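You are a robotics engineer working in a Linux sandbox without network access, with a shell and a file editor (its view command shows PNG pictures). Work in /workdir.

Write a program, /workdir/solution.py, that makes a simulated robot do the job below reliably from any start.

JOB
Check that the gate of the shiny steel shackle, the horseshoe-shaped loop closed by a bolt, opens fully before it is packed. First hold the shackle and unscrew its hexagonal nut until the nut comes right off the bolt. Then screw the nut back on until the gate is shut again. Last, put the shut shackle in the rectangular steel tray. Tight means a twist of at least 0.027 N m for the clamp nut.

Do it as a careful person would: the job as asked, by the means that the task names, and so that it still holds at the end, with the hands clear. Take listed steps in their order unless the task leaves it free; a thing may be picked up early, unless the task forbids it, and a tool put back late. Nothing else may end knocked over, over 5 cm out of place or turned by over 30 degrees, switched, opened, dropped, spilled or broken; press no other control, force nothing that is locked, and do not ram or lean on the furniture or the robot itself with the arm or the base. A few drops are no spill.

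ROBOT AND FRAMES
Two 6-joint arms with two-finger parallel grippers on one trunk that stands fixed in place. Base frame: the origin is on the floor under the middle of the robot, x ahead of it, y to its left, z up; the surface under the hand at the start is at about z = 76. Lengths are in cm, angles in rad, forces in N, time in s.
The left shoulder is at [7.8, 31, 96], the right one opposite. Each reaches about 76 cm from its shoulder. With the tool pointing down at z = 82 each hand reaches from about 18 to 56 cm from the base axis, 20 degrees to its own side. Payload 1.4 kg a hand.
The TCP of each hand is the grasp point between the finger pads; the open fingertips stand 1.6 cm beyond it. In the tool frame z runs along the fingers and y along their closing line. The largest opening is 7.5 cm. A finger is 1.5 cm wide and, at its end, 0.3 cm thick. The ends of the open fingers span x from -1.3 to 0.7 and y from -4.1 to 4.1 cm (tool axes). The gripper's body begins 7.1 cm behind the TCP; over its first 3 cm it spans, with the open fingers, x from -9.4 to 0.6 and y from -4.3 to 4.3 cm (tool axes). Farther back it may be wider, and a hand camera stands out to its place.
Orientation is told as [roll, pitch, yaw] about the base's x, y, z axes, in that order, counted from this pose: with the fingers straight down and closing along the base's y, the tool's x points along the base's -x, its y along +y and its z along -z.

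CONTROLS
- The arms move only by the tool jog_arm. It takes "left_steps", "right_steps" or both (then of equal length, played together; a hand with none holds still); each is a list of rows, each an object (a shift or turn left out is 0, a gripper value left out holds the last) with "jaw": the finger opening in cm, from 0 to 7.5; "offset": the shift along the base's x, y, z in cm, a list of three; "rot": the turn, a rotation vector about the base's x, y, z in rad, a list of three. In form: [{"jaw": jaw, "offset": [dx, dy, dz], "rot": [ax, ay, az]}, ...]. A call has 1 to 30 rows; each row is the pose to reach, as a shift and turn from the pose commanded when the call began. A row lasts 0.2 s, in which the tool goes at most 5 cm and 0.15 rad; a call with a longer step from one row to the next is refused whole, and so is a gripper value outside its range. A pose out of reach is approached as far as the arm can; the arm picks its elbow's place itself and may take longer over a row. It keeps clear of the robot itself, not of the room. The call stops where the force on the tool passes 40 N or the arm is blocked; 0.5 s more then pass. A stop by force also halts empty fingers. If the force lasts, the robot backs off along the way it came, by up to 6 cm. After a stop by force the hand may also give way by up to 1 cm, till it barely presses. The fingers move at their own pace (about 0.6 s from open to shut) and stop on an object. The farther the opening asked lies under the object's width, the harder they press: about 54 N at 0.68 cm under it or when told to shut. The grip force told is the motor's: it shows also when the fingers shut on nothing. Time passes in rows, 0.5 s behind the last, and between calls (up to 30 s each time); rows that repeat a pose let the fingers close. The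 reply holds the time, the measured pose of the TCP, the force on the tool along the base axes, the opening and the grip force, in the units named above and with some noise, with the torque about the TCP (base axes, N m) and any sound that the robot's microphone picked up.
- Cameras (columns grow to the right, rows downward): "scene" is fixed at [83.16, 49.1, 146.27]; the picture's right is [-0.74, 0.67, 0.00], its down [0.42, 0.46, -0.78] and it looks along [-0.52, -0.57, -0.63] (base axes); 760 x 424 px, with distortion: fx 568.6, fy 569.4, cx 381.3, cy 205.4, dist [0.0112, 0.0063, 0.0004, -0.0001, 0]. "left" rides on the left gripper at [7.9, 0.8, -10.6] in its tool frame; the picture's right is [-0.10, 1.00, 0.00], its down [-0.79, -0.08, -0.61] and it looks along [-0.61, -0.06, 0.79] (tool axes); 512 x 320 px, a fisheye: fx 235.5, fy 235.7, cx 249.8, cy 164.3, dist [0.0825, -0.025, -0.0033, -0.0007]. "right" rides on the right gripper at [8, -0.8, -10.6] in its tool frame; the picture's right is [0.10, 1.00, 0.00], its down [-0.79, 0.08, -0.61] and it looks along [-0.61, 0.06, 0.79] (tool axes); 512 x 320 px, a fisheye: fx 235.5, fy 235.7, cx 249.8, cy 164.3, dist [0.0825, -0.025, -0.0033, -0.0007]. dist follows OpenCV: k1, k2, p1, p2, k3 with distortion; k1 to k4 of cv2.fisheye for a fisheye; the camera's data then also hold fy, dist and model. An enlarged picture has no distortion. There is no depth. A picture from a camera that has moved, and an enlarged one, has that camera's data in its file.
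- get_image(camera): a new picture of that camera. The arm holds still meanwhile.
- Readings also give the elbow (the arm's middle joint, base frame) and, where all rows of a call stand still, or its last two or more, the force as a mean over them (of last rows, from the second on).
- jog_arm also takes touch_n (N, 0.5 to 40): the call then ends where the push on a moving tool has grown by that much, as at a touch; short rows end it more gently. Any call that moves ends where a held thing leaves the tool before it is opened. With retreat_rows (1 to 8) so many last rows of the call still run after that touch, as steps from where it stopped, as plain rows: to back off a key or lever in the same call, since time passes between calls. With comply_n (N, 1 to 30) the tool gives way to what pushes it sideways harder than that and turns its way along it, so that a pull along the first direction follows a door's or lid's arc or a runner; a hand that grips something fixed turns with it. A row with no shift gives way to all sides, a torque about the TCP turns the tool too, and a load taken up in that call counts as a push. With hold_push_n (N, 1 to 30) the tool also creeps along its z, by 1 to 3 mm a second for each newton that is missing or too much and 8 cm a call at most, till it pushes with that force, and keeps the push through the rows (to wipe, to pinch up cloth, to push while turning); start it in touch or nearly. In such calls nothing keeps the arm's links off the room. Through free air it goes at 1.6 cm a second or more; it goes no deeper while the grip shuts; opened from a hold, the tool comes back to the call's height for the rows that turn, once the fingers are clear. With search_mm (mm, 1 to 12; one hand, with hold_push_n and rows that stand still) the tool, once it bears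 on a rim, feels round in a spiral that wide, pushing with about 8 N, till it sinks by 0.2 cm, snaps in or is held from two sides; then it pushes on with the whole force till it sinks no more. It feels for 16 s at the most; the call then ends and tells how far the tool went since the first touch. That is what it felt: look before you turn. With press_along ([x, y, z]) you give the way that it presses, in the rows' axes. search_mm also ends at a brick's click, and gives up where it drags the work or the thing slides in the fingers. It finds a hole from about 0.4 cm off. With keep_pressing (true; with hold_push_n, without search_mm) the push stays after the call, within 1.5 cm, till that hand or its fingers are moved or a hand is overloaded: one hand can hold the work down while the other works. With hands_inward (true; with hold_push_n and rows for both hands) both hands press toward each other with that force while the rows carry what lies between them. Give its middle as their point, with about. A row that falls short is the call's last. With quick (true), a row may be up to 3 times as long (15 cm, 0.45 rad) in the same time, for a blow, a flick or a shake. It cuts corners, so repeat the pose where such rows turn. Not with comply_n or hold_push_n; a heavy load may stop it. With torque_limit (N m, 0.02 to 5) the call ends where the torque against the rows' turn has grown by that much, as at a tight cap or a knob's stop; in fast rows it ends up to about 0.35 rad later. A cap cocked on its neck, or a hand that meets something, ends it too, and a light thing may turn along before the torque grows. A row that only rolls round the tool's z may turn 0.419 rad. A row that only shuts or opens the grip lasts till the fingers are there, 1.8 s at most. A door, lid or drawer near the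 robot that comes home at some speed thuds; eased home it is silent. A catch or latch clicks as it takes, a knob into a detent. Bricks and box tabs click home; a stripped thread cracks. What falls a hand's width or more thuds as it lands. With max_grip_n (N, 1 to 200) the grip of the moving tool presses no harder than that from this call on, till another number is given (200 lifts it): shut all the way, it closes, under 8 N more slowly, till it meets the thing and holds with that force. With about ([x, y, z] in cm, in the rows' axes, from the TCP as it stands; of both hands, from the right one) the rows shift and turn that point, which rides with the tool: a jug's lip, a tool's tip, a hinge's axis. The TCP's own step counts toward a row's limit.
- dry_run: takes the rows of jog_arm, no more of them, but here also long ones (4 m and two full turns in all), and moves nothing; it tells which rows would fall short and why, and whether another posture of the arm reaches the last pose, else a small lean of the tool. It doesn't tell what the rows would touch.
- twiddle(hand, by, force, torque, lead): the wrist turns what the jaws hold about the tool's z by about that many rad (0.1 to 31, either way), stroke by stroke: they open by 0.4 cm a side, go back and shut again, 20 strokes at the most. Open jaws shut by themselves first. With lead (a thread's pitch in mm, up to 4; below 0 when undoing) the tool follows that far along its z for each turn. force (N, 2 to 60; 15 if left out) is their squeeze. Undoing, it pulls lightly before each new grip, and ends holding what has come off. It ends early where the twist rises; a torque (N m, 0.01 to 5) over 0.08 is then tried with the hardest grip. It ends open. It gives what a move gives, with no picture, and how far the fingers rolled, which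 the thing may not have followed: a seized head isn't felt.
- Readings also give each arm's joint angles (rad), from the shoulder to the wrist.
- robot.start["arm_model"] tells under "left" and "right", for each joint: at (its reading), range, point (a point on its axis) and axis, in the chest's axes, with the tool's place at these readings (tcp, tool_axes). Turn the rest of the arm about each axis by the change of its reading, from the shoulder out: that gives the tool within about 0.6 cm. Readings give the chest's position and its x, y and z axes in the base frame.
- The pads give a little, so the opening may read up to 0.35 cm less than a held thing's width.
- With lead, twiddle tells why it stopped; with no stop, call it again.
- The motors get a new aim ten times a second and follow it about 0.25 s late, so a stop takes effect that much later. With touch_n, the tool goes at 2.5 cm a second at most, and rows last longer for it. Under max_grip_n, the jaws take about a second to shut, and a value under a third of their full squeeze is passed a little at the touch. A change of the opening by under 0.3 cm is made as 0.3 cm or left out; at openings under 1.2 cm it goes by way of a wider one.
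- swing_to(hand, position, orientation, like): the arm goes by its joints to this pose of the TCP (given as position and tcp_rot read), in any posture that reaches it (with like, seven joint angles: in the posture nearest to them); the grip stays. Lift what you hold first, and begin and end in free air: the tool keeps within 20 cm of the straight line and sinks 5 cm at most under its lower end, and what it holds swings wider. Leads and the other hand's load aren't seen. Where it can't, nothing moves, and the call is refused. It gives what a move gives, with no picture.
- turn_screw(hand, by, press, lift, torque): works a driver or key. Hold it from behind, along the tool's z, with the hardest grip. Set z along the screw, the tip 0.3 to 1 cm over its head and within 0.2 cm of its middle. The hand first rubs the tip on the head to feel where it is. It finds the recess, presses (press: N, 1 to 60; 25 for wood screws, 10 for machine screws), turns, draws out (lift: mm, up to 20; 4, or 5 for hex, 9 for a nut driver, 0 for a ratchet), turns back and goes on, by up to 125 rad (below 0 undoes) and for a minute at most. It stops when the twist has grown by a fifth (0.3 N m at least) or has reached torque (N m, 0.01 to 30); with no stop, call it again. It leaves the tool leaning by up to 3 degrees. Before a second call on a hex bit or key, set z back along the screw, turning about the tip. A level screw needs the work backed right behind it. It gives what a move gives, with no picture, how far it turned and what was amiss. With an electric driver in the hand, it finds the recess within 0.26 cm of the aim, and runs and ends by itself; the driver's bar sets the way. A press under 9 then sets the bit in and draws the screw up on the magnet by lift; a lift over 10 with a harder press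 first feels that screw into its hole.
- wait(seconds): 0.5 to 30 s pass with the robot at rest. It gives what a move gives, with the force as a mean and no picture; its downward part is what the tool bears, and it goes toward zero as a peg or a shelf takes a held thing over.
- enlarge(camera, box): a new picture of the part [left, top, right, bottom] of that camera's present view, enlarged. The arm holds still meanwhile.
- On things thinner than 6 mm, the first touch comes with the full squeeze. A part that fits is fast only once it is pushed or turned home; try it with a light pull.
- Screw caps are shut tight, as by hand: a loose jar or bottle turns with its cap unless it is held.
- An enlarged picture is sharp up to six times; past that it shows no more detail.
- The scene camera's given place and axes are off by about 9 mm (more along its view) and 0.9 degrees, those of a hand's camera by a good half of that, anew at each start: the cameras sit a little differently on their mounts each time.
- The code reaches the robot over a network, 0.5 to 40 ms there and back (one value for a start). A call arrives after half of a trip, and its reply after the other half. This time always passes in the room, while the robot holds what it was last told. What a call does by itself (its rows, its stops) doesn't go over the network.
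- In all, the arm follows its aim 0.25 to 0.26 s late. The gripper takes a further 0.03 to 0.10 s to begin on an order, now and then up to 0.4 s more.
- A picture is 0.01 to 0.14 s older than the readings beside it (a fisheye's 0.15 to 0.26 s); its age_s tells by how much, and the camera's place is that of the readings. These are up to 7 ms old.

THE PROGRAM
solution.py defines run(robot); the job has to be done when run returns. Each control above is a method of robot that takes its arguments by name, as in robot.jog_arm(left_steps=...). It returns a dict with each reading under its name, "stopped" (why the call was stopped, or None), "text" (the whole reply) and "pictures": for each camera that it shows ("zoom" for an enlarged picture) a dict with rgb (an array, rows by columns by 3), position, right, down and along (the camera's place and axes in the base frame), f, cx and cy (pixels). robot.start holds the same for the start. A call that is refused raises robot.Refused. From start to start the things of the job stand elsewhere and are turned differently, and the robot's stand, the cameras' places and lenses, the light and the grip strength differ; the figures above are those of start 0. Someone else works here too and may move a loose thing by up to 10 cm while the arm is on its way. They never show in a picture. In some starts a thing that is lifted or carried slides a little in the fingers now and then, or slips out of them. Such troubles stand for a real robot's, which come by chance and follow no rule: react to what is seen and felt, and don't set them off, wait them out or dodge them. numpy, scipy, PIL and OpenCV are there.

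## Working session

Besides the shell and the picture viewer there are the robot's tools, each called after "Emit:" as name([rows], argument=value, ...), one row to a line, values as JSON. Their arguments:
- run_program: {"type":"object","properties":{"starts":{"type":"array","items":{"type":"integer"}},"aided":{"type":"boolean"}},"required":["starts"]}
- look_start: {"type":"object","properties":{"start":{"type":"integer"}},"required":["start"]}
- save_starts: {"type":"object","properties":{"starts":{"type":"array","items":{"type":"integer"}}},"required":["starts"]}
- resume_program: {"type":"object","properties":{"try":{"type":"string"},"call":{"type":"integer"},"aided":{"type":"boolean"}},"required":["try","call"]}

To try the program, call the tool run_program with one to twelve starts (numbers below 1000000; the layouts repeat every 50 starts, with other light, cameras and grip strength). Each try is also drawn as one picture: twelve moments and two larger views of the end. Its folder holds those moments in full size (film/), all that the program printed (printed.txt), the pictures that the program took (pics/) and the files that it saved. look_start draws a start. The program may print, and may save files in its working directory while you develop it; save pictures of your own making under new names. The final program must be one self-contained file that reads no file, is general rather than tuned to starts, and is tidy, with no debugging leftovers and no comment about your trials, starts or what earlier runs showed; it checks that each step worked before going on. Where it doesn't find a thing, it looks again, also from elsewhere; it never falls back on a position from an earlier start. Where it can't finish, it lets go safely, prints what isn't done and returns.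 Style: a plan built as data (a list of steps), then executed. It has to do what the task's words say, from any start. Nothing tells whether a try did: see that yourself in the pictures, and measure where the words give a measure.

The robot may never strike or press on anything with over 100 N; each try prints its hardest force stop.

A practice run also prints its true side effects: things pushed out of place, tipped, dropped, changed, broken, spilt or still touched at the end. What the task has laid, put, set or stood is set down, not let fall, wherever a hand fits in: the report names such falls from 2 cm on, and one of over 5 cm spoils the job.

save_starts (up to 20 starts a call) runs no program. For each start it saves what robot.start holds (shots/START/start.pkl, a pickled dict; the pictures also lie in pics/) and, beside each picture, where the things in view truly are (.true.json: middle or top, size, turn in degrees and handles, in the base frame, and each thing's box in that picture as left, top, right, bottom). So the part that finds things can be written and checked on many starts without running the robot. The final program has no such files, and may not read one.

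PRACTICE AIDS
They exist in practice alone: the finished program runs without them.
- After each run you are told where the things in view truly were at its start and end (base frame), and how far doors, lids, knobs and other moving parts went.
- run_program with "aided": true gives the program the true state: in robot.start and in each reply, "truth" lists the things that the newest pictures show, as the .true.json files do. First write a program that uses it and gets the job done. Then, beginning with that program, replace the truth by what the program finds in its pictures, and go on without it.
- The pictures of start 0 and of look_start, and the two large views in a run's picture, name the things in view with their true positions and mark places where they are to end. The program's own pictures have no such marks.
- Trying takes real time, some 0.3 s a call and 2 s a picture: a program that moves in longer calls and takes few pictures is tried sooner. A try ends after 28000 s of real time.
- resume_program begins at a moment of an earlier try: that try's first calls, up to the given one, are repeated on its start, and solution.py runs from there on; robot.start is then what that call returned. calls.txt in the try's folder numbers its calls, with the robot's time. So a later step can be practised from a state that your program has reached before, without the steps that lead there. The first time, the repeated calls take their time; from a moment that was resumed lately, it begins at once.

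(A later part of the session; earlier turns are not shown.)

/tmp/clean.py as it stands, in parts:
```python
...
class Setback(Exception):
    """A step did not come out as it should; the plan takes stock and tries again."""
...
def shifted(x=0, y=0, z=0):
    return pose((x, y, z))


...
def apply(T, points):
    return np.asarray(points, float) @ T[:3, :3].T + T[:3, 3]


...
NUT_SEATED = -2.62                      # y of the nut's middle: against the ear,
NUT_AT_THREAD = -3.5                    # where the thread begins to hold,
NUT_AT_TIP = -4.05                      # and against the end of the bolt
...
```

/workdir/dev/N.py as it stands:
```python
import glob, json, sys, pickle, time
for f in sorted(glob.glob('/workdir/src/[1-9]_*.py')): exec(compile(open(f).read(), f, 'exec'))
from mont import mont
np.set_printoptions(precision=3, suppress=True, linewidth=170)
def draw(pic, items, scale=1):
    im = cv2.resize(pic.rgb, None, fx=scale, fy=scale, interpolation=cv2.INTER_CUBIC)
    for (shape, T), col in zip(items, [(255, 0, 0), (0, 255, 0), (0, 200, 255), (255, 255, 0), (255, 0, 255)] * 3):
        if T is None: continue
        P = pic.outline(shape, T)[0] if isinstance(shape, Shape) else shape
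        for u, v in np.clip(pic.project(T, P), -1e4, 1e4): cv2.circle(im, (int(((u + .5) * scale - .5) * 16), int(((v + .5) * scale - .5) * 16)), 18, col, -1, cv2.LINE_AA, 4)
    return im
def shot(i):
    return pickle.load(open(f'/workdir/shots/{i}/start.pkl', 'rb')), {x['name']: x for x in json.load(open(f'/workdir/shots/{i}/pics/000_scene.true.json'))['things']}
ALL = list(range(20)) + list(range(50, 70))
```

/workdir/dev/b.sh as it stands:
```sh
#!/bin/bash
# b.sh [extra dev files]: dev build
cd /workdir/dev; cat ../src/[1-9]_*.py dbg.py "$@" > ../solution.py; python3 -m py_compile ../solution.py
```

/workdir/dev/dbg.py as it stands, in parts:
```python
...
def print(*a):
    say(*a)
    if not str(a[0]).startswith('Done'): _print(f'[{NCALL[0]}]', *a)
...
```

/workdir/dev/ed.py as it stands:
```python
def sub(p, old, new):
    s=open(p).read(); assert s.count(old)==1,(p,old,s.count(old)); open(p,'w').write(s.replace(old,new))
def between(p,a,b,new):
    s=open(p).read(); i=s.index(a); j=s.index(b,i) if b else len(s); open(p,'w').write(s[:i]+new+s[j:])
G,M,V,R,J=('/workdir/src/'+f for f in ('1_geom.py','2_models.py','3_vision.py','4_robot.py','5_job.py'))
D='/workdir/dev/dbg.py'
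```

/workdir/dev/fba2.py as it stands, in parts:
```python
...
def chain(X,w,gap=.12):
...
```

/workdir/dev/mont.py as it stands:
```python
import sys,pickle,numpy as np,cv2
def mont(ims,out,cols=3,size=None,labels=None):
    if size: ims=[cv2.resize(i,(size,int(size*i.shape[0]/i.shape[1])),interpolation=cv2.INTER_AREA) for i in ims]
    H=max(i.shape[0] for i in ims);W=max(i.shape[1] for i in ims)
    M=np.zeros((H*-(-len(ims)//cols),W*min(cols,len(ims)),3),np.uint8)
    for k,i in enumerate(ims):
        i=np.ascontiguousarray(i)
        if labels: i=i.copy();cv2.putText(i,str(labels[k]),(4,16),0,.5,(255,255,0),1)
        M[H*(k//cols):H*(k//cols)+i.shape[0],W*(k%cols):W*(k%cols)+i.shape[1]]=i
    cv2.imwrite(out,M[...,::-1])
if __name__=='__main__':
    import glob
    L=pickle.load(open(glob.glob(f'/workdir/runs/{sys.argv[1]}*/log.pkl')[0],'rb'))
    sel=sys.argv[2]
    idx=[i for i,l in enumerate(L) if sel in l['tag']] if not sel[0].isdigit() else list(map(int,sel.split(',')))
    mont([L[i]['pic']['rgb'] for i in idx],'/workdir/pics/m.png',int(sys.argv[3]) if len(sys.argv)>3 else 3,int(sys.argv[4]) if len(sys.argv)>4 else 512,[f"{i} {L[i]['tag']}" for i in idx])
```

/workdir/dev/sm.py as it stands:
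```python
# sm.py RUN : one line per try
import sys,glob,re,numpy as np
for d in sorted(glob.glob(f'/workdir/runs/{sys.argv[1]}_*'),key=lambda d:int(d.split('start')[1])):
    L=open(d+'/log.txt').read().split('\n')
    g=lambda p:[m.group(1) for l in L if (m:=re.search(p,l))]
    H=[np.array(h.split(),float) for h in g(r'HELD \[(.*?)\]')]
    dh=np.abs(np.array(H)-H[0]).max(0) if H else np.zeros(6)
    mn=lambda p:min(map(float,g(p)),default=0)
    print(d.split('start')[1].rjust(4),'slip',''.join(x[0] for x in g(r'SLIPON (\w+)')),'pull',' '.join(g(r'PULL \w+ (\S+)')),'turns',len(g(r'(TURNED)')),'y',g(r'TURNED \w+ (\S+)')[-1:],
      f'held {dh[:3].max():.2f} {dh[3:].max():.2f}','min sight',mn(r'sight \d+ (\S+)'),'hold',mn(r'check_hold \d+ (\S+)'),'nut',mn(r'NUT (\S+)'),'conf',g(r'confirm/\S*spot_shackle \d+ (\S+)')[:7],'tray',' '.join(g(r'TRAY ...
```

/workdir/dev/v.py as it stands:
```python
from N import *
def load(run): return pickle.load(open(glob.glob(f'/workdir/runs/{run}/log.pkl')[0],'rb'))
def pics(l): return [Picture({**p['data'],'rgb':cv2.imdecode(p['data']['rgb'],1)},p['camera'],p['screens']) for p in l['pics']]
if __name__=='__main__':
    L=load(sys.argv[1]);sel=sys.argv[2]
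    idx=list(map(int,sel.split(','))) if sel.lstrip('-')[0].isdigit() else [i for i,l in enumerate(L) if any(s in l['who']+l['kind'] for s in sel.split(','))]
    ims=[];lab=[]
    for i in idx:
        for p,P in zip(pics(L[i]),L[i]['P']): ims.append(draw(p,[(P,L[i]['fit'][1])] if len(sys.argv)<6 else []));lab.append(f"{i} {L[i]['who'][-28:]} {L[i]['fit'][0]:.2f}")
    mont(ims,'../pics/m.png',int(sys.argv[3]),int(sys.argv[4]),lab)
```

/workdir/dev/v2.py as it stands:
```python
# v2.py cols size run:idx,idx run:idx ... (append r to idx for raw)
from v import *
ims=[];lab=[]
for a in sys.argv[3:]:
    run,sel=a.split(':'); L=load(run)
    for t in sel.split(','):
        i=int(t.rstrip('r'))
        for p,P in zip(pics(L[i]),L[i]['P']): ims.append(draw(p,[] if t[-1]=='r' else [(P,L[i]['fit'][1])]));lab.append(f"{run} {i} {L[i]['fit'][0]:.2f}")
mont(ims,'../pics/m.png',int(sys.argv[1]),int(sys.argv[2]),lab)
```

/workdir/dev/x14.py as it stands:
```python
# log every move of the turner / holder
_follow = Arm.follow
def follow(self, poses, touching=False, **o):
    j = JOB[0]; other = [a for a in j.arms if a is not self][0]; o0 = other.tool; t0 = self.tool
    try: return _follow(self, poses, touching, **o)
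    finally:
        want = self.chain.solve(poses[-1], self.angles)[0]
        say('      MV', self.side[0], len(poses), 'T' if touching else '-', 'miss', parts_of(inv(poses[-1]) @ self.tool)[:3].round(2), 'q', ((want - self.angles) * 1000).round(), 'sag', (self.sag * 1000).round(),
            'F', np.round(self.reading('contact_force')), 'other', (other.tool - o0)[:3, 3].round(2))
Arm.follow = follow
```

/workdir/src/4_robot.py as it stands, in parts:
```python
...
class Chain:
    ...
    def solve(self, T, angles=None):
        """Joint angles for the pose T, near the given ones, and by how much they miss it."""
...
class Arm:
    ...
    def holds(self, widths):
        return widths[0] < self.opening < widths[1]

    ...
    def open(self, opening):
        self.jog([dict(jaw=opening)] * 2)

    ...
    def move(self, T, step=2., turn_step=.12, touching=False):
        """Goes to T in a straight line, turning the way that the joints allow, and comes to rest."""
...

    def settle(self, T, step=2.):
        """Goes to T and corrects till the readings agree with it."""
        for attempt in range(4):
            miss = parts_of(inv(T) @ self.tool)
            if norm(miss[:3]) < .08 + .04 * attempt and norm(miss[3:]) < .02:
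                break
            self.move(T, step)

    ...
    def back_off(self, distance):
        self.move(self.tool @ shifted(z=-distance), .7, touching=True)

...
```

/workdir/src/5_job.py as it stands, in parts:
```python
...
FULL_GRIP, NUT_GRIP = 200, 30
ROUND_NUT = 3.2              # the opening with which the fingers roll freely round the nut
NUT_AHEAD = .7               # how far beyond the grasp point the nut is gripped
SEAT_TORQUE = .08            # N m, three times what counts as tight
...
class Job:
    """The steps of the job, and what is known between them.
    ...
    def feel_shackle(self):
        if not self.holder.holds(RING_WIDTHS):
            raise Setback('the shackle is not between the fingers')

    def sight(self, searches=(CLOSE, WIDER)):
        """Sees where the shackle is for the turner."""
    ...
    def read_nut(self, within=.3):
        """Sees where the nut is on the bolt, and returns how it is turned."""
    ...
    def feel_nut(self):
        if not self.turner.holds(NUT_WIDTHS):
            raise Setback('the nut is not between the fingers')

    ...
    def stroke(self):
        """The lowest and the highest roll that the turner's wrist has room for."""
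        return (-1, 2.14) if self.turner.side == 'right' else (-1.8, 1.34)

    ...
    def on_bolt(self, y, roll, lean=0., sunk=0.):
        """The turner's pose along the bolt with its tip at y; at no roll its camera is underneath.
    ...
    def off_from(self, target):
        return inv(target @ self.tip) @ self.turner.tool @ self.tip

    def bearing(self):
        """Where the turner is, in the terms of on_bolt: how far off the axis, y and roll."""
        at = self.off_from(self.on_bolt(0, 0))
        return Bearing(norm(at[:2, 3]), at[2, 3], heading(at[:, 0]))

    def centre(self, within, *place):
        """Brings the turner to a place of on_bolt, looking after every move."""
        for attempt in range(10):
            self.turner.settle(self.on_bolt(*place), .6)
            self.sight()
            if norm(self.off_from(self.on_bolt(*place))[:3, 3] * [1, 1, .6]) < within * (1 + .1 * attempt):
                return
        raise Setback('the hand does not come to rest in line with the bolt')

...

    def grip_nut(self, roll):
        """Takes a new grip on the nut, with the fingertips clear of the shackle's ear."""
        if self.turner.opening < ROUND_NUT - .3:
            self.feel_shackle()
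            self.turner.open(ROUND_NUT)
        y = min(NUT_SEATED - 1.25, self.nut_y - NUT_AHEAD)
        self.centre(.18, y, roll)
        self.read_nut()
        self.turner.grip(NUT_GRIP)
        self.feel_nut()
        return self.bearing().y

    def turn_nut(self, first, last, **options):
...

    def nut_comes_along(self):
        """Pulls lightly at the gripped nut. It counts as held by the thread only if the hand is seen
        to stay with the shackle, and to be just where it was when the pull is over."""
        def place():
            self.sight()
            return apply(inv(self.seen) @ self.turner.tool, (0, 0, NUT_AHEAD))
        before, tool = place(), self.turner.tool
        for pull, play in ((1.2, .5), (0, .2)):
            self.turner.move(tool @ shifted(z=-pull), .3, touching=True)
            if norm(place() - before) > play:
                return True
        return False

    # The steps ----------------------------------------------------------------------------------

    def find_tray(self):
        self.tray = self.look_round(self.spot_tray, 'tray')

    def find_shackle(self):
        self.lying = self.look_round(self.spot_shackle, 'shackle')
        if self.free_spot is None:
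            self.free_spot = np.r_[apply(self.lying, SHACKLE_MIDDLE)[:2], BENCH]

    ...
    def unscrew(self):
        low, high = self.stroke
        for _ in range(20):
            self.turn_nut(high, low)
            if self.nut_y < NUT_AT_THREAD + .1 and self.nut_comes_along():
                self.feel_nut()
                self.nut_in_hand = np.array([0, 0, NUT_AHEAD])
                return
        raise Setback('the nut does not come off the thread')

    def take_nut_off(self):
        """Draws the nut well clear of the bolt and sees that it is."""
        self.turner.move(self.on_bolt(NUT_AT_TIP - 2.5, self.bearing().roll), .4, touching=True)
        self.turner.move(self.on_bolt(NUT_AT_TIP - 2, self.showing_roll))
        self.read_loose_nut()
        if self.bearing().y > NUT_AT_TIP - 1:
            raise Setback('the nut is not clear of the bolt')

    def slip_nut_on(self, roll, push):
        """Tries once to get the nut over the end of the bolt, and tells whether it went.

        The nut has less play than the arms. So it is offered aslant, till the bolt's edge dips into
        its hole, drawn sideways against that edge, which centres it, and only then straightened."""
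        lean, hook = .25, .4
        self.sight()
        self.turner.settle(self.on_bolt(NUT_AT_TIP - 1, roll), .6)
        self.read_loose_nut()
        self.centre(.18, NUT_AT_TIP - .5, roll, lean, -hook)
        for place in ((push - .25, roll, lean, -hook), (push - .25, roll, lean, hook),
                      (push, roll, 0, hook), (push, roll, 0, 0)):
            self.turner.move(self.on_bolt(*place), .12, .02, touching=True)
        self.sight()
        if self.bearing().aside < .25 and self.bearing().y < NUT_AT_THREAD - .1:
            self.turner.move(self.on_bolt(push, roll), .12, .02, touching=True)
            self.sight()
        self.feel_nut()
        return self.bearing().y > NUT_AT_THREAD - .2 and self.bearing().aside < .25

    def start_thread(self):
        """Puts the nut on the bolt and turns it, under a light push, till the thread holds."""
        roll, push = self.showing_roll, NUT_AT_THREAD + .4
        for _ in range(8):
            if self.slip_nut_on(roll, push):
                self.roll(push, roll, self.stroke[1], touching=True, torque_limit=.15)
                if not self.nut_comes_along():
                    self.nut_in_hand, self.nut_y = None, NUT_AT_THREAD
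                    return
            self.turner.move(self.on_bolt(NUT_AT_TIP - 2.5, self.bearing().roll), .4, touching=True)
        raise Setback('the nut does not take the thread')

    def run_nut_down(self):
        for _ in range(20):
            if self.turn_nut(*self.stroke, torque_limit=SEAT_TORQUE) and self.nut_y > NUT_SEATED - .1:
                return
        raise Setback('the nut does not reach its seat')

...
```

```bash
cd /workdir/dev; cat > q7.py <<'E'
from N import *
out=[]
for d in sorted(sum((glob.glob(f'/workdir/runs/{r}_*') for r in sys.argv[1:]),[])):
    row=[]
    for f in sorted(glob.glob(d+'/state_*'),key=lambda f:int(f.split('_')[-1][:-4])):
        st=pickle.load(open(f,'rb'))
        if 'hands together' not in st['job']['facts'] or 'nut tight' in st['job']['facts']: continue
        class Rb: start=st['start']
        j=Job(Rb); vars(j).update(st['job']); j.holder,j.turner=j.arms if st['holder']=='left' else j.arms[::-1]
        j.turner.chain.limits[5]=(-3,3)
        row.append([j.turner.chain.solve(j.on_bolt(-4,r))[0][5] for r in j.stroke])
    if row: out.append(f"{d.split('start')[1]}:{np.min(row):.2f}/{np.max(row):.2f}")
print(' '.join(out))
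E
python3 q7.py 036 043 045 049; python3 q7.py 042; grep -h "meet the other" ../runs/0[234]*/log.txt | cut -c1-170 | head -8; grep -l "meet the other" ../runs/*/log.txt ../runs/*/printed.txt | tr '\n' ' '
```

```text
100:-1.12/1.92 101:-1.06/2.00 102:-1.11/1.93 103:-1.16/1.88 104:-1.11/1.93 105:-1.11/1.94 106:-1.13/1.92 107:-1.05/2.01 108:-1.06/2.01 110:-1.07/1.98 116:-1.10/1.94 59:-1.10/1.95 101:-1.06/2.00 109:-1.12/1.93 111:-1.05/2.00 112:-1.14/1.90 113:-1.18/1.85 114:-1.13/1.91 115:-1.09/1.97 117:-1.23/1.82 118:-1.17/1.87 119:-1.11/1.95 151:-1.05/2.01 166:-1.10/1.94 118:-1.19/1.86 150:-1.11/1.96 152:-1.11/1.93 153:-1.16/1.88 154:-1.13/1.92 155:-1.09/1.96 156:-1.12/1.92 157:-1.04/2.02 158:-1.06/2.01 159:-1.08/1.97 160:-1.07/1.98 161:-1.04/2.02 23:-1.16/1.87 27:-1.15/1.88 28:-1.05/2.00
200:-1.12/2.04 201:-1.09/1.99 202:-1.10/2.03 205:-1.53/1.94 206:-1.15/1.90 208:-1.44/2.00 210:-1.07/1.97
[330 559.2]    >> ['left hand out of reach, approached as far as the arm can: row 9 (row 9: the arm would meet the other arm; short by 0.4 cm and 0.017 rad)']
[287 536.3]    >> ['left hand out of reach, approached as far as the arm can: row 9 (row 9: the arm would meet the other arm; short by 1.5 cm and 0.052 rad)']
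[291 538.7]    >> ['left hand out of reach, approached as far as the arm can: row 4 (row 4: the arm would meet the other arm; short by 1.1 cm and 0.017 rad)']
[295 541.0]    >> ['left hand out of reach, approached as far as the arm can: row 3 (row 3: the arm would meet the other arm; short by 0.5 cm and 0.017 rad)']
[296 541.9]    >> ['left hand out of reach, approached as far as the arm can: row 2 (row 2: the arm would meet the other arm; short by 0.4 cm and 0.017 rad)']
[297 542.6]    >> ['left hand out of reach, approached as far as the arm can: row 1 (row 1: the arm would meet the other arm; short by 0.7 cm and 0.035 rad)']
[298 543.3]    >> ['left hand out of reach, approached as far as the arm can: row 1 (row 1: the arm would meet the other arm; short by 0.5 cm and 0.017 rad)']
[300 545.4]    >> ['left hand out of reach, approached as far as the arm can: row 1 (row 1: the arm would meet the other arm; short by 0.9 cm and 0.035 rad)']
../runs/028_start0/log.txt ../runs/028_start8/log.txt ../runs/030_start59/log.txt ../runs/046_start206/log.txt 
```

```bash
cd /workdir/dev; cp -r ../src /tmp/src_047; python3 - <<'E'
from ed import *
sub(J,'(-1, 2.14) if self.turner.side == \'right\' else (-1.8, 1.34)','(-1, 2.02) if self.turner.side == \'right\' else (-1.7, 1.32)')
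between(J,'    def grip_nut','        self.read_nut()\n        self.turner.grip','''    def grip_nut(self, roll):
        """Takes a new grip on the nut, with the fingertips clear of the shackle's ear.

        The open fingers roll to their place behind the nut, where they can catch on nothing."""
        if self.turner.opening < ROUND_NUT - .3:
            self.feel_shackle()
            self.turner.open(ROUND_NUT)
            self.turner.back_off(BEHIND_NUT)
        y = min(NUT_SEATED - 1.25, self.nut_y - NUT_AHEAD)
        self.centre(.5, y - BEHIND_NUT, roll)
        self.centre(.18, y, roll)
''')
sub(J,'''self.turner.settle(self.on_bolt(*place), .6)''','''self.turner.settle(self.on_bolt(*place), .6, .45 * within)''')
sub(J,'''ROUND_NUT = 3.2              # the opening with which the fingers roll freely round the nut
''','''ROUND_NUT = 3.2              # the opening with which the fingers pass freely over the nut
BEHIND_NUT = 1.7             # how far they draw back to be clear of it
''')
sub(R,'''    def settle(self, T, step=2.):''','''    def settle(self, T, step=2., within=.08):''')
sub(R,'''< .08 + .04 * attempt''','''< within + .04 * attempt''')
E
./b.sh x14.py
```

```text
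(no output)
```

Emit:
run_program(starts=[28,78,77,79,81,72,73,74])

```text
start 28: the program ran to its end; ended at 697 s after 486 calls; force stops 0; side effects: none; picture: runs/053_start28/film.png
truly, at the start (base frame, cm): gate clamp middle [64.1, 9.7, 77.4], turned 0.0 degrees; steel tray middle [45.0, -11.3, 78.0], turned 14.0 degrees; clamp nut middle [60.8, 7.5, 77.6], turned 0.0 degrees; rusty plate middle [54.0, -37.3, 76.1], turned -135.0 degrees; scrap plate middle [60.4, -30.9, 76.1], turned -135.0 degrees; angle iron middle [66.5, -25.3, 77.7], turned 126.0 degrees
truly, at the end (base frame, cm): gate clamp middle [46.2, -11.2, 77.8], turned -50.0 degrees; steel tray middle [45.0, -11.3, 78.0], turned 14.0 degrees; rusty plate middle [54.0, -37.3, 76.1], turned -135.0 degrees; polish tin middle [29.0, -62.9, 77.4], turned -135.0 degrees; clamp nut middle [42.4, -10.1, 78.0], turned -50.0 degrees; scrap plate middle [60.4, -30.9, 76.1], turned -135.0 degrees; cement flake middle [61.4, -52.8, 76.1], turned 26.0 degrees; wax tin middle [35.7, -71.1, 77.7], turned -135.0 degrees; cement flake middle [63.2, -49.6, 76.2], turned 3.0 degrees; cement flake middle [65.5, -44.2, 76.2], turned -32.0 degrees; cement flake middle [66.8, -42.1, 76.1], turned -5.0 degrees; gear wheel middle [56.0, -65.9, 80.0], turned -135.0 degrees; angle iron middle [66.5, -25.3, 77.7], turned 126.0 degrees; cement flake middle [67.3, -51.0, 76.2], turned -10.0 degrees; cement flake middle [70.2, -34.9, 76.2], turned -46.0 degrees; stone chip middle [71.2, -39.6, 76.4], turned -112.0 degrees
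[486] real 955 cpu 59

start 78: the program ran to its end; ended at 683 s after 476 calls; force stops 0; side effects: none; picture: runs/053_start78/film.png
truly, at the start (base frame, cm): gate clamp middle [64.1, 9.7, 77.4], turned 0.0 degrees; steel tray middle [45.0, -11.3, 78.0], turned 14.0 degrees; rusty plate middle [54.0, -37.3, 76.1], turned -135.0 degrees; scrap plate middle [60.4, -30.9, 76.1], turned -135.0 degrees; clamp nut middle [60.8, 7.5, 77.6], turned 0.0 degrees; angle iron middle [66.5, -25.3, 77.7], turned 126.0 degrees
truly, at the end (base frame, cm): gate clamp middle [46.0, -11.9, 77.8], turned -50.0 degrees; steel tray middle [45.0, -11.3, 78.0], turned 14.0 degrees; rusty plate middle [54.0, -37.3, 76.1], turned -135.0 degrees; polish tin middle [29.0, -62.9, 77.4], turned -135.0 degrees; clamp nut middle [42.2, -10.7, 78.0], turned -50.0 degrees; scrap plate middle [60.4, -30.9, 76.1], turned -135.0 degrees; cement flake middle [61.4, -52.8, 76.1], turned 26.0 degrees; cement flake middle [63.2, -49.6, 76.2], turned 3.0 degrees; wax tin middle [35.7, -71.1, 77.7], turned -135.0 degrees; cement flake middle [65.5, -44.2, 76.2], turned -32.0 degrees; cement flake middle [66.8, -42.1, 76.1], turned -5.0 degrees; gear wheel middle [56.0, -65.9, 80.0], turned -135.0 degrees; angle iron middle [66.5, -25.3, 77.7], turned 126.0 degrees; cement flake middle [67.3, -51.0, 76.2], turned -10.0 degrees; cement flake middle [70.2, -34.9, 76.2], turned -46.0 degrees; stone chip middle [71.2, -39.6, 76.4], turned -112.0 degrees
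[476] real 896 cpu 48

start 77: the program ran to its end; ended at 757 s after 507 calls; force stops 0; side effects: none; picture: runs/053_start77/film.png
truly, at the start (base frame, cm): gate clamp middle [57.1, 9.6, 77.4], turned 0.0 degrees; steel tray middle [39.7, -11.5, 78.0], turned 6.0 degrees; rusty plate middle [46.9, -37.3, 76.1], turned -135.0 degrees; scrap plate middle [53.3, -30.9, 76.1], turned -135.0 degrees; angle iron middle [59.4, -25.3, 77.7], turned 126.0 degrees; stone chip middle [63.0, -23.3, 76.8], turned -104.0 degrees; stone chip middle [64.6, -19.9, 76.7], turned -78.0 degrees; stone chip middle [65.5, -26.3, 76.5], turned -125.0 degrees; stone chip middle [67.2, -20.2, 76.4], turned -62.0 degrees
truly, at the end (base frame, cm): gate clamp middle [39.7, -11.9, 77.8], turned -50.0 degrees; steel tray middle [39.7, -11.5, 78.0], turned 6.0 degrees; rusty plate middle [46.9, -37.3, 76.1], turned -135.0 degrees; scrap plate middle [53.3, -30.9, 76.1], turned -135.0 degrees; cement flake middle [56.2, -49.6, 76.2], turned 3.0 degrees; polish tin middle [21.9, -62.9, 77.4], turned -135.0 degrees; cement flake middle [58.4, -44.2, 76.2], turned -32.0 degrees; clamp nut middle [36.0, -10.7, 78.0], turned -50.0 degrees; angle iron middle [59.4, -25.3, 77.7], turned 126.0 degrees; gear wheel middle [48.9, -65.9, 80.0], turned -135.0 degrees; cement flake middle [60.2, -51.0, 76.2], turned -10.0 degrees; stone chip middle [64.1, -39.6, 76.4], turned -112.0 degrees; cement flake middle [62.8, -49.2, 76.2], turned -24.0 degrees; wax tin middle [28.7, -71.1, 77.7], turned -135.0 degrees; stone chip middle [63.0, -23.3, 76.8], turned -104.0 degrees; stone chip middle [65.5, -26.3, 76.5], turned -125.0 degrees
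[507] real 1005 cpu 82

start 79: the program ran to its end; ended at 732 s after 540 calls; force stops 0; side effects: none; picture: runs/053_start79/film.png
truly, at the start (base frame, cm): gate clamp middle [53.5, 17.1, 77.4], turned 45.0 degrees; steel tray middle [53.3, -14.9, 78.0], turned 147.0 degrees; clamp nut middle [52.8, 13.3, 77.6], turned 45.0 degrees
truly, at the end (base frame, cm): gate clamp middle [50.6, -12.8, 77.8], turned -41.0 degrees; steel tray middle [53.3, -14.9, 78.0], turned 147.0 degrees; clamp nut middle [46.7, -12.2, 78.0], turned -41.0 degrees
[540] real 958 cpu 55

start 81: the program ran to its end; ended at 858 s after 650 calls; force stops 0; side effects: none; picture: runs/053_start81/film.png
truly, at the start (base frame, cm): gate clamp middle [53.5, 17.1, 77.4], turned 45.0 degrees; steel tray middle [54.9, -13.1, 78.0], turned 47.0 degrees; clamp nut middle [52.8, 13.3, 77.6], turned 45.0 degrees
truly, at the end (base frame, cm): gate clamp middle [56.3, -14.5, 77.8], turned -43.0 degrees; steel tray middle [54.9, -13.1, 78.0], turned 47.0 degrees; clamp nut middle [52.4, -13.8, 78.0], turned -43.0 degrees
[650] real 1174 cpu 77

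start 72: the program ran to its end; ended at 723 s after 517 calls; force stops 0; side effects: none; picture: runs/053_start72/film.png
truly, at the start (base frame, cm): gate clamp middle [60.6, 13.2, 77.4], turned 0.0 degrees; steel tray middle [45.7, -0.5, 78.0], turned -63.0 degrees; clamp nut middle [57.3, 11.0, 77.6], turned 0.0 degrees; rusty plate middle [50.4, -33.8, 76.1], turned -135.0 degrees; scrap plate middle [56.9, -27.4, 76.1], turned -135.0 degrees; angle iron middle [62.9, -21.8, 77.7], turned 126.0 degrees
truly, at the end (base frame, cm): gate clamp middle [45.5, 3.6, 77.8], turned -30.0 degrees; steel tray middle [45.8, -0.5, 78.0], turned -63.0 degrees; rusty plate middle [50.4, -33.8, 76.1], turned -135.0 degrees; polish tin middle [25.5, -59.4, 77.4], turned -135.0 degrees; scrap plate middle [56.9, -27.4, 76.1], turned -135.0 degrees; cement flake middle [59.7, -46.1, 76.2], turned 3.0 degrees; wax tin middle [32.2, -67.5, 77.7], turned -135.0 degrees; gear wheel middle [52.4, -62.4, 80.0], turned -135.0 degrees; cement flake middle [61.9, -40.7, 76.2], turned -32.0 degrees; cement flake middle [63.3, -38.6, 76.1], turned -5.0 degrees; cement flake middle [63.8, -47.5, 76.2], turned -10.0 degrees; angle iron middle [62.9, -21.8, 77.7], turned 126.0 degrees; clamp nut middle [41.5, 3.3, 78.0], turned -30.0 degrees; cement flake middle [66.6, -31.3, 76.2], turned -46.0 degrees; cement flake middle [66.4, -45.7, 76.2], turned -24.0 degrees; stone chip middle [67.6, -36.1, 76.4], turned -112.0 degrees
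[225] Could not take the nut right off the bolt: the nut does not show between the fingers.
[230] Could not bring the free hand to the nut: the left arm was stopped in row 6 (right hand): the held thing left the tool; the commanded pose is now the measured one.
[517] real 1037 cpu 69

start 73: the program ran to its end; ended at 649 s after 437 calls; force stops 0; side effects: none; picture: runs/053_start73/film.png
truly, at the start (base frame, cm): gate clamp middle [57.1, 2.6, 77.4], turned 0.0 degrees; steel tray middle [43.4, -13.9, 78.0], turned 156.0 degrees; clamp nut middle [53.8, 0.4, 77.6], turned 0.0 degrees; rusty plate middle [46.9, -44.4, 76.1], turned -135.0 degrees; scrap plate middle [53.3, -38.0, 76.1], turned -135.0 degrees; angle iron middle [59.4, -32.4, 77.7], turned 126.0 degrees; stone chip middle [63.0, -30.4, 76.8], turned -104.0 degrees; stone chip middle [64.6, -27.0, 76.7], turned -78.0 degrees
truly, at the end (base frame, cm): gate clamp middle [40.5, -11.7, 77.8], turned -51.0 degrees; steel tray middle [43.4, -13.9, 78.0], turned 156.0 degrees; rusty plate middle [46.9, -44.4, 76.1], turned -135.0 degrees; scrap plate middle [53.3, -38.0, 76.1], turned -135.0 degrees; cement flake middle [50.6, -54.7, 76.2], turned -16.0 degrees; angle iron middle [59.4, -32.4, 77.7], turned 126.0 degrees; clamp nut middle [36.7, -10.5, 78.0], turned -51.0 degrees; cement flake middle [58.4, -51.3, 76.2], turned -32.0 degrees; cement flake middle [59.8, -49.2, 76.1], turned -5.0 degrees; cement flake middle [56.1, -56.7, 76.2], turned 3.0 degrees; cement flake middle [63.1, -41.9, 76.2], turned -46.0 degrees; cement flake middle [54.3, -59.9, 76.1], turned 26.0 degrees; stone chip middle [63.0, -30.4, 76.8], turned -104.0 degrees; cement flake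 middle [61.4, -51.2, 76.2], turned -115.0 degrees; wire end middle [59.9, -54.8, 76.1], turned -92.0 degrees; stone chip middle [64.1, -46.7, 76.4], turned -112.0 degrees
[437] real 848 cpu 43

start 74: the program ran to its end; ended at 669 s after 436 calls; force stops 0; side effects: none; picture: runs/053_start74/film.png
truly, at the start (base frame, cm): gate clamp middle [57.1, 9.6, 77.4], turned 0.0 degrees; steel tray middle [38.7, -11.2, 78.0], turned 82.0 degrees; rusty plate middle [46.9, -37.3, 76.1], turned -135.0 degrees; scrap plate middle [53.3, -30.9, 76.1], turned -135.0 degrees; angle iron middle [59.4, -25.3, 77.7], turned 126.0 degrees
truly, at the end (base frame, cm): gate clamp middle [39.2, -10.7, 77.8], turned -52.0 degrees; steel tray middle [38.8, -11.2, 78.0], turned 82.0 degrees; rusty plate middle [46.9, -37.3, 76.1], turned -135.0 degrees; scrap plate middle [53.3, -30.9, 76.1], turned -135.0 degrees; polish tin middle [21.9, -62.9, 77.4], turned -135.0 degrees; cement flake middle [58.4, -44.2, 76.2], turned -32.0 degrees; clamp nut middle [35.5, -9.4, 78.0], turned -52.0 degrees; angle iron middle [59.4, -25.3, 77.7], turned 126.0 degrees; gear wheel middle [48.9, -65.9, 80.0], turned -135.0 degrees; stone chip middle [64.1, -39.6, 76.4], turned -112.0 degrees; wax tin middle [28.6, -71.1, 77.7], turned -135.0 degrees; cement flake middle [62.8, -49.2, 76.2], turned -24.0 degrees; stone chip middle [63.0, -23.3, 76.8], turned -104.0 degrees; stone chip middle [65.5, -26.3, 76.5], turned -125.0 degrees; stone chip middle [67.8, -40.1, 76.4], turned -36.0 degrees; stone chip middle [68.4, -34.3, 76.4], turned -121.0 degrees
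[436] real 849 cpu 43
```

```bash
cd /workdir; cp /tmp/solution_047.py solution.py; F() { sed -E 's/ +/ /g; s#[a-z_]+/##g; s/\. / /g; s/\.\]/]/g; s/ q \[[^]]*\] sag \[[^]]*\]//' | cut -c1-150; }; awk -F'[[ ]' '$2>=208 && $2<=262' runs/053_start72/log.txt | F | grep -vE '^\[2(3[3-9]|4[0-9]|5[0-2]) .*(MV|sight|bearing)' | head -70; cd dev; python3 sm.py 053 | cut -c1-200
```

```text
[208 286.3] MV r 1 - miss [-0.02 0.31 -0.03] F [-4 -2 1] other [0 0 0]
[209 287.0] MV r 1 - miss [ 0.05 0.14 -0.01] F [ 3 -0 0] other [0 0.01 0 ]
[210 287.0] #72 sight 50 0.58 d [-0.278 0.1 -0.11 -0.002 -0.001 0.006]
[210 287.0] bearing [ 0.364 -4.222 2.024]
[211 287.9] MV r 1 - miss [ 0.01 -0.05 0.02] F [-2 -1 2] other [0.01 0 0 ]
[212 287.9] #73 sight 50 0.60 d [ 0.089 -0.004 -0.06 0.002 -0.003 -0.002]
[212 287.9] bearing [ 0.118 -4.076 2.018]
[213 287.9] #74 check_hold 50 0.73 d [ 0.002 0.001 0.003 -0 0.001 0 ]
[213 287.9] HELD [-0.135 0.001 -0.04 0.001 -0.018 -0.005] 5.61 59.1
[214 287.9] #75 NUT 0.61 [-0.002 -3.395 -0.002 -0 0.178 -0.001]
[216 295.7] MV r 26 T miss [-0.05 0.12 0.38] F [ 6 4 -4] other [-0.12 -0.21 0.03]
[216 295.7] TURNED False -3.467 1.56 5.61
[217 295.7] #76 sight 50 0.63 d [-0.132 0.523 0.072 -0 0.001 0.004]
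[217 295.7] bearing [ 0.051 -4.05 -1 ]
[218 297.6] MV r 6 T miss [-0.07 -0.07 0.19] F [ 4 4 -2] other [-0.05 0.08 -0.01]
[219 297.6] #77 sight 50 0.63 d [ 0.147 -0.05 -0.003 0 0.006 -0.004]
[219 297.6] bearing [ 0.033 -5.02 -0.998]
[219 297.6] PULL True .97
[219 297.6] Done: unscrew the nut.
[219 297.6] STEP take the nut right off the bolt
[220 299.6] MV r 7 T miss [-0.06 0.26 0.59] F [ 7 6 -3] other [-1.07 -1.15 0.4 ]
[221 301.0] MV r 4 - miss [0.06 0.32 0.38] F [-2 -0 -1] other [ 0.09 0.19 -0.08]
[222 301.0] #78 check_hold 50 0.70 d [-0.001 -0.002 -0.038 0 -0.007 0 ]
[222 301.0] HELD [-0.136 0.001 -0.041 0.001 -0.025 -0.004] 5.61 58.8
[223 301.0] #79 sight 50 0.71 d [ 0.047 -0.067 -0.012 -0.005 0.008 0 ]
[223 301.0] bearing [ 0.031 -4.308 -0.708]
[225 301.0] #80 NUT 0.34 [ 0.112 -3.786 -0.145 0.031 1.696 -0 ]
[225 301.0] Could not take the nut right off the bolt: the nut does not show between the fingers.
[226 304.5] MV r 11 T miss [-0.26 0.6 1.36] F [11 12 -9] other [-3.12 -3.22 2.1 ]
[226 304.5] STEP bring the free hand to the nut
[227 304.5] #81 check_hold 50 0.36 d [ 0.048 -0.171 -0.559 0.004 0.05 0.027]
[228 304.5] #82 check_hold 50 0.70 d [ 5.817 -0.169 5.146 0.03 1.693 0.021]
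[228 304.5] HELD [-0.132 -0.002 -0.048 0.002 -0.131 0.028] 5.61 59.0
[229 311.6] MV l 5 - miss [ 0.99 -6.96 0.55] F [-12 -7 3] other [ 0.18 -0.33 0.58]
[230 314.2] >> ['stopped in row 6 (right hand): the held thing left the tool; the commanded pose is now the measured one']
[230 314.2] MV l 5 - miss [ 0.2 1.42 -0.46] F [ 1 1 -1] other [-0.46 -0.65 0.33]
[230 314.2] Could not bring the free hand to the nut: the left arm was stopped in row 6 (right hand): the held thing left the tool; the commanded pose
[230 314.2] STEP bring the free hand to the nut
[231 314.2] #83 check_hold 50 0.26 d [ 0.239 -0.073 -0.099 -0.032 -0.044 0.033]
[232 314.2] #84 check_hold 50 0.38 d [ 5.21 -0.349 5.407 0.087 1.553 -0.007]
[233 314.2] #85 check_hold 170 0.78 d [ 0.168 -0.432 -1.295 -0.01 -0.247 0.082]
[233 314.2] HELD [-0.135 -0.007 -0.077 -0.009 -0.379 0.109] 5.59 57.8
[237 329.4] #86 check_hold 50 0.71 d [ 0.004 0.001 -0.004 0 -0.002 0.001]
[237 329.4] HELD [-0.133 -0.001 -0.071 -0.009 -0.38 0.11 ] 5.59 58.0
[245 338.3] Done: bring the free hand to the nut.
[245 338.3] STEP unscrew the nut
[253 346.3] MV r 1 - miss [-0.06 0.12 -0.1 ] F [-4 -3 1] other [0 0 0]
[254 347.0] MV r 1 - miss [-0.06 0.07 -0.08] F [-1 -0 0] other [0 0 0]
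[255 347.0] #93 sight 50 0.59 d [-0.013 0.001 -0.01 -0 -0.002 0 ]
[255 347.0] bearing [ 0.108 -4.427 2.02 ]
[256 347.0] #94 check_hold 50 0.72 d [-0.002 -0.001 -0.002 -0 -0.001 -0 ]
[256 347.0] HELD [-0.135 -0.003 -0.071 -0.009 -0.381 0.11 ] 5.59 57.8
[257 347.0] #95 NUT 0.50 [ 0.01 -3.449 0.006 -0 0.92 -0.001]
[259 354.6] MV r 26 T miss [-0.04 0.01 0.35] F [ 6 4 -0] other [-0.04 -0.1 0 ]
[259 354.6] TURNED False -3.521 1.56 5.59
[260 354.6] #96 sight 50 0.66 d [-0.06 0.516 0.127 0.002 0.005 -0.002]
[260 354.6] bearing [ 0.035 -4.556 -1.004]
[261 356.3] MV r 5 T miss [0.06 0.02 0.36] F [ 4 3 -1] other [-0.05 0.01 -0.01]
[262 356.3] #97 sight 50 0.67 d [ 0.212 -0.093 -0.158 -0.001 0.009 0.002]
[262 356.3] bearing [ 0.11 -5.282 -1.005]
[262 356.3] PULL True .74
[262 356.3] Done: unscrew the nut.
[262 356.3] STEP take the nut right off the bolt
  28 slip T pull .00/.00 .96 .02/.01 turns 26 y ['-2.595'] held 0.02 0.01 min sight 0.59 hold 0.7 nut 0.46 conf ['0.19', '0.75'] tray s0.90 r0.94 s0.80 s0.89
  72 slip T pull .97 .74 .02/.02 turns 26 y ['-2.601'] held 0.04 0.39 min sight 0.58 hold 0.26 nut 0.34 conf ['0.78'] tray s0.89 r0.93 s0.76 s0.91
  73 slip T pull .01/.02 .76 .02/.01 turns 26 y ['-2.603'] held 0.02 0.07 min sight 0.61 hold 0.77 nut 0.47 conf ['0.76'] tray s0.90 r0.88 s0.76 s0.91
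  74 slip T pull .01/.01 .99 .01/.00 turns 26 y ['-2.602'] held 0.01 0.05 min sight 0.57 hold 0.69 nut 0.46 conf ['0.76'] tray s0.92 r0.92 s0.79 s0.91
  77 slip FT pull .01/.01 1.12 .01/.01 turns 26 y ['-2.601'] held 0.01 0.04 min sight 0.51 hold 0.71 nut 0.33 conf ['0.27', '0.21', '0.41', '0.29', '0.16', '0.69'] tray s0.88 r0.92 s0.78 s0.65
  78 slip T pull .01/.00 1.20 .01/.01 turns 26 y ['-2.6'] held 0.01 0.01 min sight 0.6 hold 0.68 nut 0.41 conf ['0.21', '0.77'] tray s0.81 r0.94 s0.73 s0.81
  79 slip T pull .01/.01 1.16 .01/.01 turns 27 y ['-2.603'] held 0.02 0.09 min sight 0.57 hold 0.71 nut 0.45 conf ['0.79'] tray s0.92 r0.59 s0.75 s0.93
  81 slip FFFFFT pull .01/.01 .67 .02/.00 turns 26 y ['-2.598'] held 0.04 0.03 min sight 0.58 hold 0.71 nut 0.39 conf ['0.28', '0.76'] tray s0.89 r0.53 s0.75 s0.88
```

```bash
cd /workdir/dev; python3 v2.py 4 380 053_start72:76r,77r,80r; grep -E 'SLIPON|INHAND|NUT .*' ../runs/053_start81/log.txt | sed -n '13,36p' | sed -E 's/ +/ /g'; grep -hE 'SLIPON' ../runs/0{36,43,45,49,53}_*/log.txt | awk '{print $4}' | sort | uniq -c; grep -E 'SLIPON False' ../runs/0{36,43,45,49}_*/log.txt ../runs/053_start77/log.txt | sed -E 's/ +/ /g; s#../runs/##'
```

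```text
[275 347.6] #90 NUT 0.67 [-0. -3.463 0.001 0. 0.531 -0. ]
[286 360.1] #95 NUT 0.71 [-0.303 -6.127 -0.028 -0.014 1.982 -0.014]
[286 360.1] INHAND [-0.033 0.006 0.706]
[293 362.9] #99 NUT 0.66 [-0.016 -5.026 -0.041 -0.014 1.984 -0.008]
[293 362.9] INHAND [-0.047 0.011 0.72 ]
[307 380.1] SLIPON False [-0.26 -0.323 -4.027]
[316 385.1] #107 NUT 0.66 [ 0.057 -5.098 -0.015 -0.006 1.987 -0.014]
[316 385.1] INHAND [-0.043 0.009 0.717]
[329 402.0] SLIPON False [-0.474 -0.228 -4.03 ]
[336 405.5] #114 NUT 0.67 [ 0.106 -5.117 0.121 -0.004 1.984 -0.012]
[336 405.5] INHAND [-0.046 0.007 0.725]
[353 425.0] SLIPON False [-0.404 -0.241 -4.028]
[362 430.0] #123 NUT 0.67 [ 0.049 -5.054 0.105 -0.009 1.983 -0.013]
[362 430.0] INHAND [-0.04 0.006 0.719]
[372 444.1] SLIPON False [-0.302 0.003 -4.026]
[380 448.3] #130 NUT 0.66 [ 0.062 -5.067 0.007 -0.01 1.982 -0.015]
[380 448.3] INHAND [-0.043 0.007 0.723]
[399 468.7] SLIPON False [-0.436 -0.337 -4.022]
[407 472.9] #139 NUT 0.67 [ 0.068 -5.055 0.028 -0.005 1.982 -0.015]
[407 472.9] INHAND [-0.04 0.008 0.715]
[418 486.9] SLIPON True [-0.02 0.008 -3.467]
[446 515.0] #152 NUT 0.66 [ 0.001 -3.438 0.007 0. 0.416 -0. ]
[462 538.4] #157 NUT 0.67 [-0.001 -3.364 -0.001 -0. 0.292 -0. ]
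[483 566.5] #163 NUT 0.67 [-0. -3.288 0.001 -0. 0.182 -0.001]
      9 False
     46 True
036_start106/log.txt:[197 310.3] SLIPON False [ 0.236 0.192 -4.052]
036_start108/log.txt:[203 295.4] SLIPON False [-0.25 -0.109 -4.015]
036_start116/log.txt:[209 322.0] SLIPON False [-0.542 -0.288 -4.044]
053_start77/log.txt:[290 384.3] SLIPON False [-0.175 -0.027 -4.018]
```

View /workdir/pics/m.png

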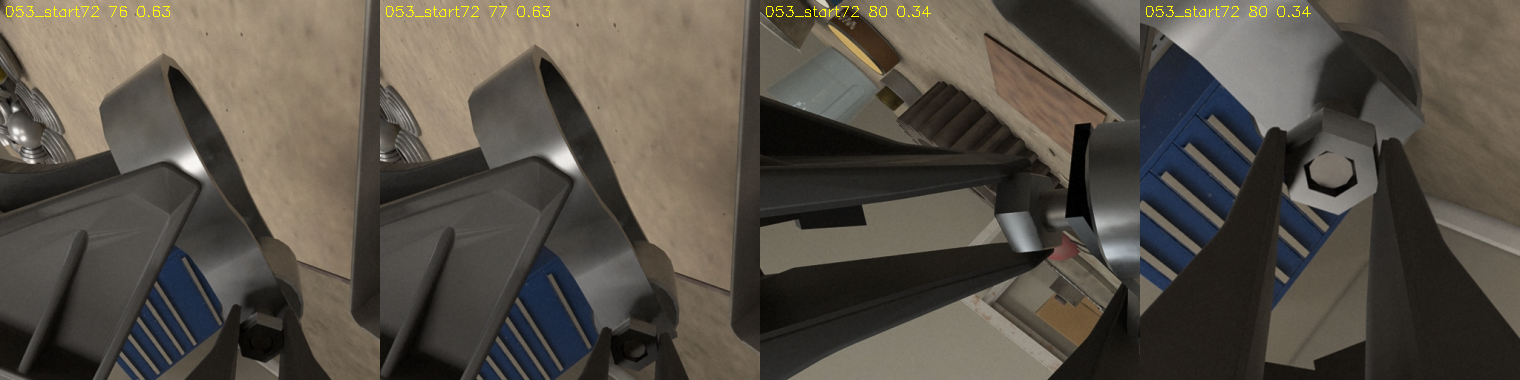

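```bash
cd /workdir; F() { sed -E 's/ +/ /g; s#[a-z_]+/##g; s/\. / /g; s/\.\]/]/g; s/ q \[[^]]*\] sag \[[^]]*\]//' | cut -c1-150; }; awk -F'[[ ]' '($2>=301 && $2<=307)||($2>=323 && $2<=329)||($2>=366&&$2<=372)||($2>=412&&$2<=418)' runs/053_start81/log.txt | F
```

```text
[301 369.3] MV r 1 - miss [ 0.01 -0.01 -0.09] F [-2 -2 -1] other [-0.01 0 0 ]
[302 369.3] #102 sight 50 0.66 d [-0.041 -0.018 -0.072 -0.004 -0.002 -0.003]
[302 369.3] bearing [ 0.436 -4.625 -0.703]
[303 372.4] MV r 12 T miss [-0.17 -0.27 -0.5 ] F [-7 -8 1] other [0.12 0.07 0.01]
[304 375.3] MV r 12 T miss [-0.77 -0.4 -0.46] F [0 2 2] other [ 0.15 0.14 -0.09]
[305 378.4] MV r 13 T miss [-0.69 -0.49 -0.15] F [2 4 0] other [ 0.19 0.22 -0.03]
[306 380.1] MV r 6 T miss [-0.39 -0.29 -0.11] F [-2 -2 0] other [-0.01 -0.01 0 ]
[307 380.1] #103 sight 50 0.70 d [-0.241 0.243 0.047 0.006 0.006 -0.002]
[307 380.1] bearing [ 0.415 -4.027 -0.699]
[307 380.1] SLIPON False [-0.26 -0.323 -4.027]
[323 391.2] MV r 1 - miss [-0.01 -0.07 -0 ] F [ 1 1 -2] other [0 0 0]
[324 391.2] #109 sight 50 0.67 d [ 0.079 -0.04 0.093 0.003 -0 0.002]
[324 391.2] bearing [ 0.379 -4.484 -0.702]
[325 394.0] MV r 11 T miss [-0.23 -0.3 -0.46] F [-6 -6 2] other [0.12 0.13 0.02]
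[326 396.9] MV r 12 T miss [-0.79 -0.5 -0.34] F [-0 2 3] other [ 0.2 0.2 -0.15]
[327 400.1] MV r 13 T miss [-0.78 -0.54 -0.17] F [2 2 1] other [ 0.09 0.19 -0.03]
[328 402.0] MV r 7 T miss [-0.42 -0.23 -0.15] F [-2 -3 1] other [-0.03 -0.02 0 ]
[329 402.0] #110 sight 50 0.72 d [-0.014 0.156 -0.115 0.001 0.006 -0.006]
[329 402.0] bearing [ 0.526 -4.03 -0.702]
[329 402.0] SLIPON False [-0.474 -0.228 -4.03 ]
[366 433.9] MV r 1 - miss [-0.08 0 0 ] F [ 4 2 -1] other [-0.01 -0.01 0.01]
[367 433.9] #125 sight 50 0.66 d [-0.06 -0.044 0.059 0.002 -0.001 0.001]
[367 433.9] bearing [ 0.404 -4.465 -0.698]
[368 436.7] MV r 11 T miss [ 0.08 -0.05 -0.46] F [-5 -6 1] other [0.05 0.07 0 ]
[369 439.2] MV r 10 T miss [-0.45 -0.22 -0.46] F [0 1 3] other [ 0.11 0.12 -0.11]
[370 442.6] MV r 14 T miss [-0.47 -0.32 -0.18] F [2 2 1] other [ 0.25 0.34 -0.06]
[371 444.1] MV r 5 T miss [-0.19 -0.12 -0.14] F [-4 -4 2] other [-0.01 -0.01 0 ]
[372 444.1] #126 sight 50 0.70 d [ 0.093 0.137 -0.14 -0 0.004 -0.003]
[372 444.1] bearing [ 0.302 -4.026 -0.702]
[372 444.1] SLIPON False [-0.302 0.003 -4.026]
[412 477.5] MV r 1 - miss [ 0.01 -0 -0.02] F [ 0 -1 1] other [0 0 0]
[413 477.5] #141 sight 50 0.67 d [ 0.062 -0.088 0.043 -0.001 -0 0.001]
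[413 477.5] bearing [ 0.395 -4.481 -0.7 ]
[414 480.4] MV r 11 T miss [ 0.32 -0.12 -0.29] F [-5 -6 2] other [ 0.08 0.19 -0.04]
[415 482.3] MV r 7 T miss [-0.19 -0.12 -0.19] F [-1 -1 0] other [-0.07 -0.08 0.04]
[416 485.6] MV r 14 T miss [-0.22 -0.18 -0.02] F [3 3 1] other [ 0.09 0.09 -0.1 ]
[417 486.9] MV r 4 T miss [-0.01 0.03 0.01] F [-4 -5 -1] other [-0.02 -0.01 0 ]
[418 486.9] #142 sight 50 0.72 d [ 0.017 0.167 -0.03 -0.006 0.013 -0.003]
[418 486.9] bearing [ 0.021 -3.467 -0.697]
[418 486.9] SLIPON True [-0.02 0.008 -3.467]
```

```bash
cd /workdir/dev; python3 - <<'E'
from ed import *
between(J,'    def nut_comes_along','    # The steps ---','''    def nut_comes_along(self):
        """Pulls lightly at the gripped nut, and tells whether it came off the bolt.

        The holder's arm gives way too, so what counts is how far the hand is seen to leave the shackle.
        The nut is off only when that is farther than the fingers could have slid on it."""
        def place():
            self.sight()
            return apply(inv(self.seen) @ self.turner.tool, (0, 0, NUT_AHEAD))

        def gain(pull):
            self.turner.move(tool @ shifted(z=-pull), .3, touching=True)
            return norm(place() - before)

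        before, tool = place(), self.turner.tool
        if gain(1.2) > .5 or gain(0) > .2:
            if gain(3) > 1.8:
                self.feel_nut()
                return True
            gain(0)
        return False

''')
sub(J,'''            if self.nut_y < NUT_AT_THREAD + .1 and self.nut_comes_along():
                self.feel_nut()
''','''            if self.nut_y < NUT_AT_THREAD + .1 and self.nut_comes_along():
''')
sub(J,'''        """Draws the nut well clear of the bolt and sees that it is."""
        self.turner.move(self.on_bolt(NUT_AT_TIP - 2.5, self.bearing().roll), .4, touching=True)
''','''        """Holds the nut well clear of the bolt and sees that it is."""
''')
sub(J,'def slip_nut_on(self, roll, push):','def slip_nut_on(self, roll, push, allowance):')
sub(J,'''            self.turner.move(self.on_bolt(*place), .12, .02, touching=True)''','''            self.turner.move(self.on_bolt(*place) @ shifted(*allowance), .12, .02, touching=True)''')
between(J,'    def start_thread','    def run_nut_down','''    def start_thread(self):
        """Puts the nut on the bolt and turns it, under a light push, till the thread holds.

        After a miss, the next offer allows for the side to which the nut has strayed."""
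        roll, push, allowance = self.showing_roll, NUT_AT_THREAD + .4, np.zeros(2)
        for _ in range(8):
            if self.slip_nut_on(roll, push, allowance):
                self.roll(push, roll, self.stroke[1], touching=True, torque_limit=.15)
                if not self.nut_comes_along():
                    self.nut_in_hand, self.nut_y = None, NUT_AT_THREAD
                    return
            else:
                allowance = np.clip(allowance - .6 * self.off_from(self.on_bolt(0, roll))[:2, 3], -.4, .4)
            self.turner.move(self.on_bolt(NUT_AT_TIP - 2.5, self.bearing().roll), .4, touching=True)
        raise Setback('the nut does not take the thread')

''')
E
grep -h "PULL True" ../runs/0{45,49,53}_*/log.txt | awk '{printf "%s ", $5}'; echo; for f in ../runs/053_*/log.txt; do grep -A4 "PULL True" $f | grep "MV" | head -1 | sed -E 's/ +/ /g; s/ q \[[^]]*\] sag \[[^]]*\]//'; done
```

```text
1.04 1.05 .89 1.12 1.22 .91 1.04 1.16 1.04 .95 1.27 1.08 1.04 .98 1.14 .96 .97 .74 .76 .99 1.12 1.20 1.16 .67 
[239 332.7] MV r 7 T miss [-0.22 -0.12 0.21] F [ 2. 3. -2.] other [-0.01 0. 0. ]
[220 299.6] MV r 7 T miss [-0.06 0.26 0.59] F [ 7. 6. -3.] other [-1.07 -1.15 0.4 ]
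[241 322.5] MV r 7 T miss [-0.11 -0.07 0.14] F [ 3. 3. -2.] other [-0.01 -0.01 0.01]
[213 313.1] MV r 6 T miss [-0.02 -0.03 0.15] F [ 3. 4. -2.] other [ 0. -0.01 0. ]
[263 361.4] MV r 7 T miss [-0.06 -0.2 0.04] F [ 2. 3. -2.] other [-0.01 -0.02 0.01]
[235 323.1] MV r 6 T miss [-0.37 -0.08 0.05] F [ 2. 3. -1.] other [0. 0. 0.]
[274 346.7] MV r 6 T miss [0.06 0.16 0.06] F [ 3. 3. -1.] other [0. 0. 0.]
[281 358.8] MV r 7 T miss [-0.05 0.16 0.16] F [ 6. 6. -2.] other [ 0. -0.01 0. ]
```

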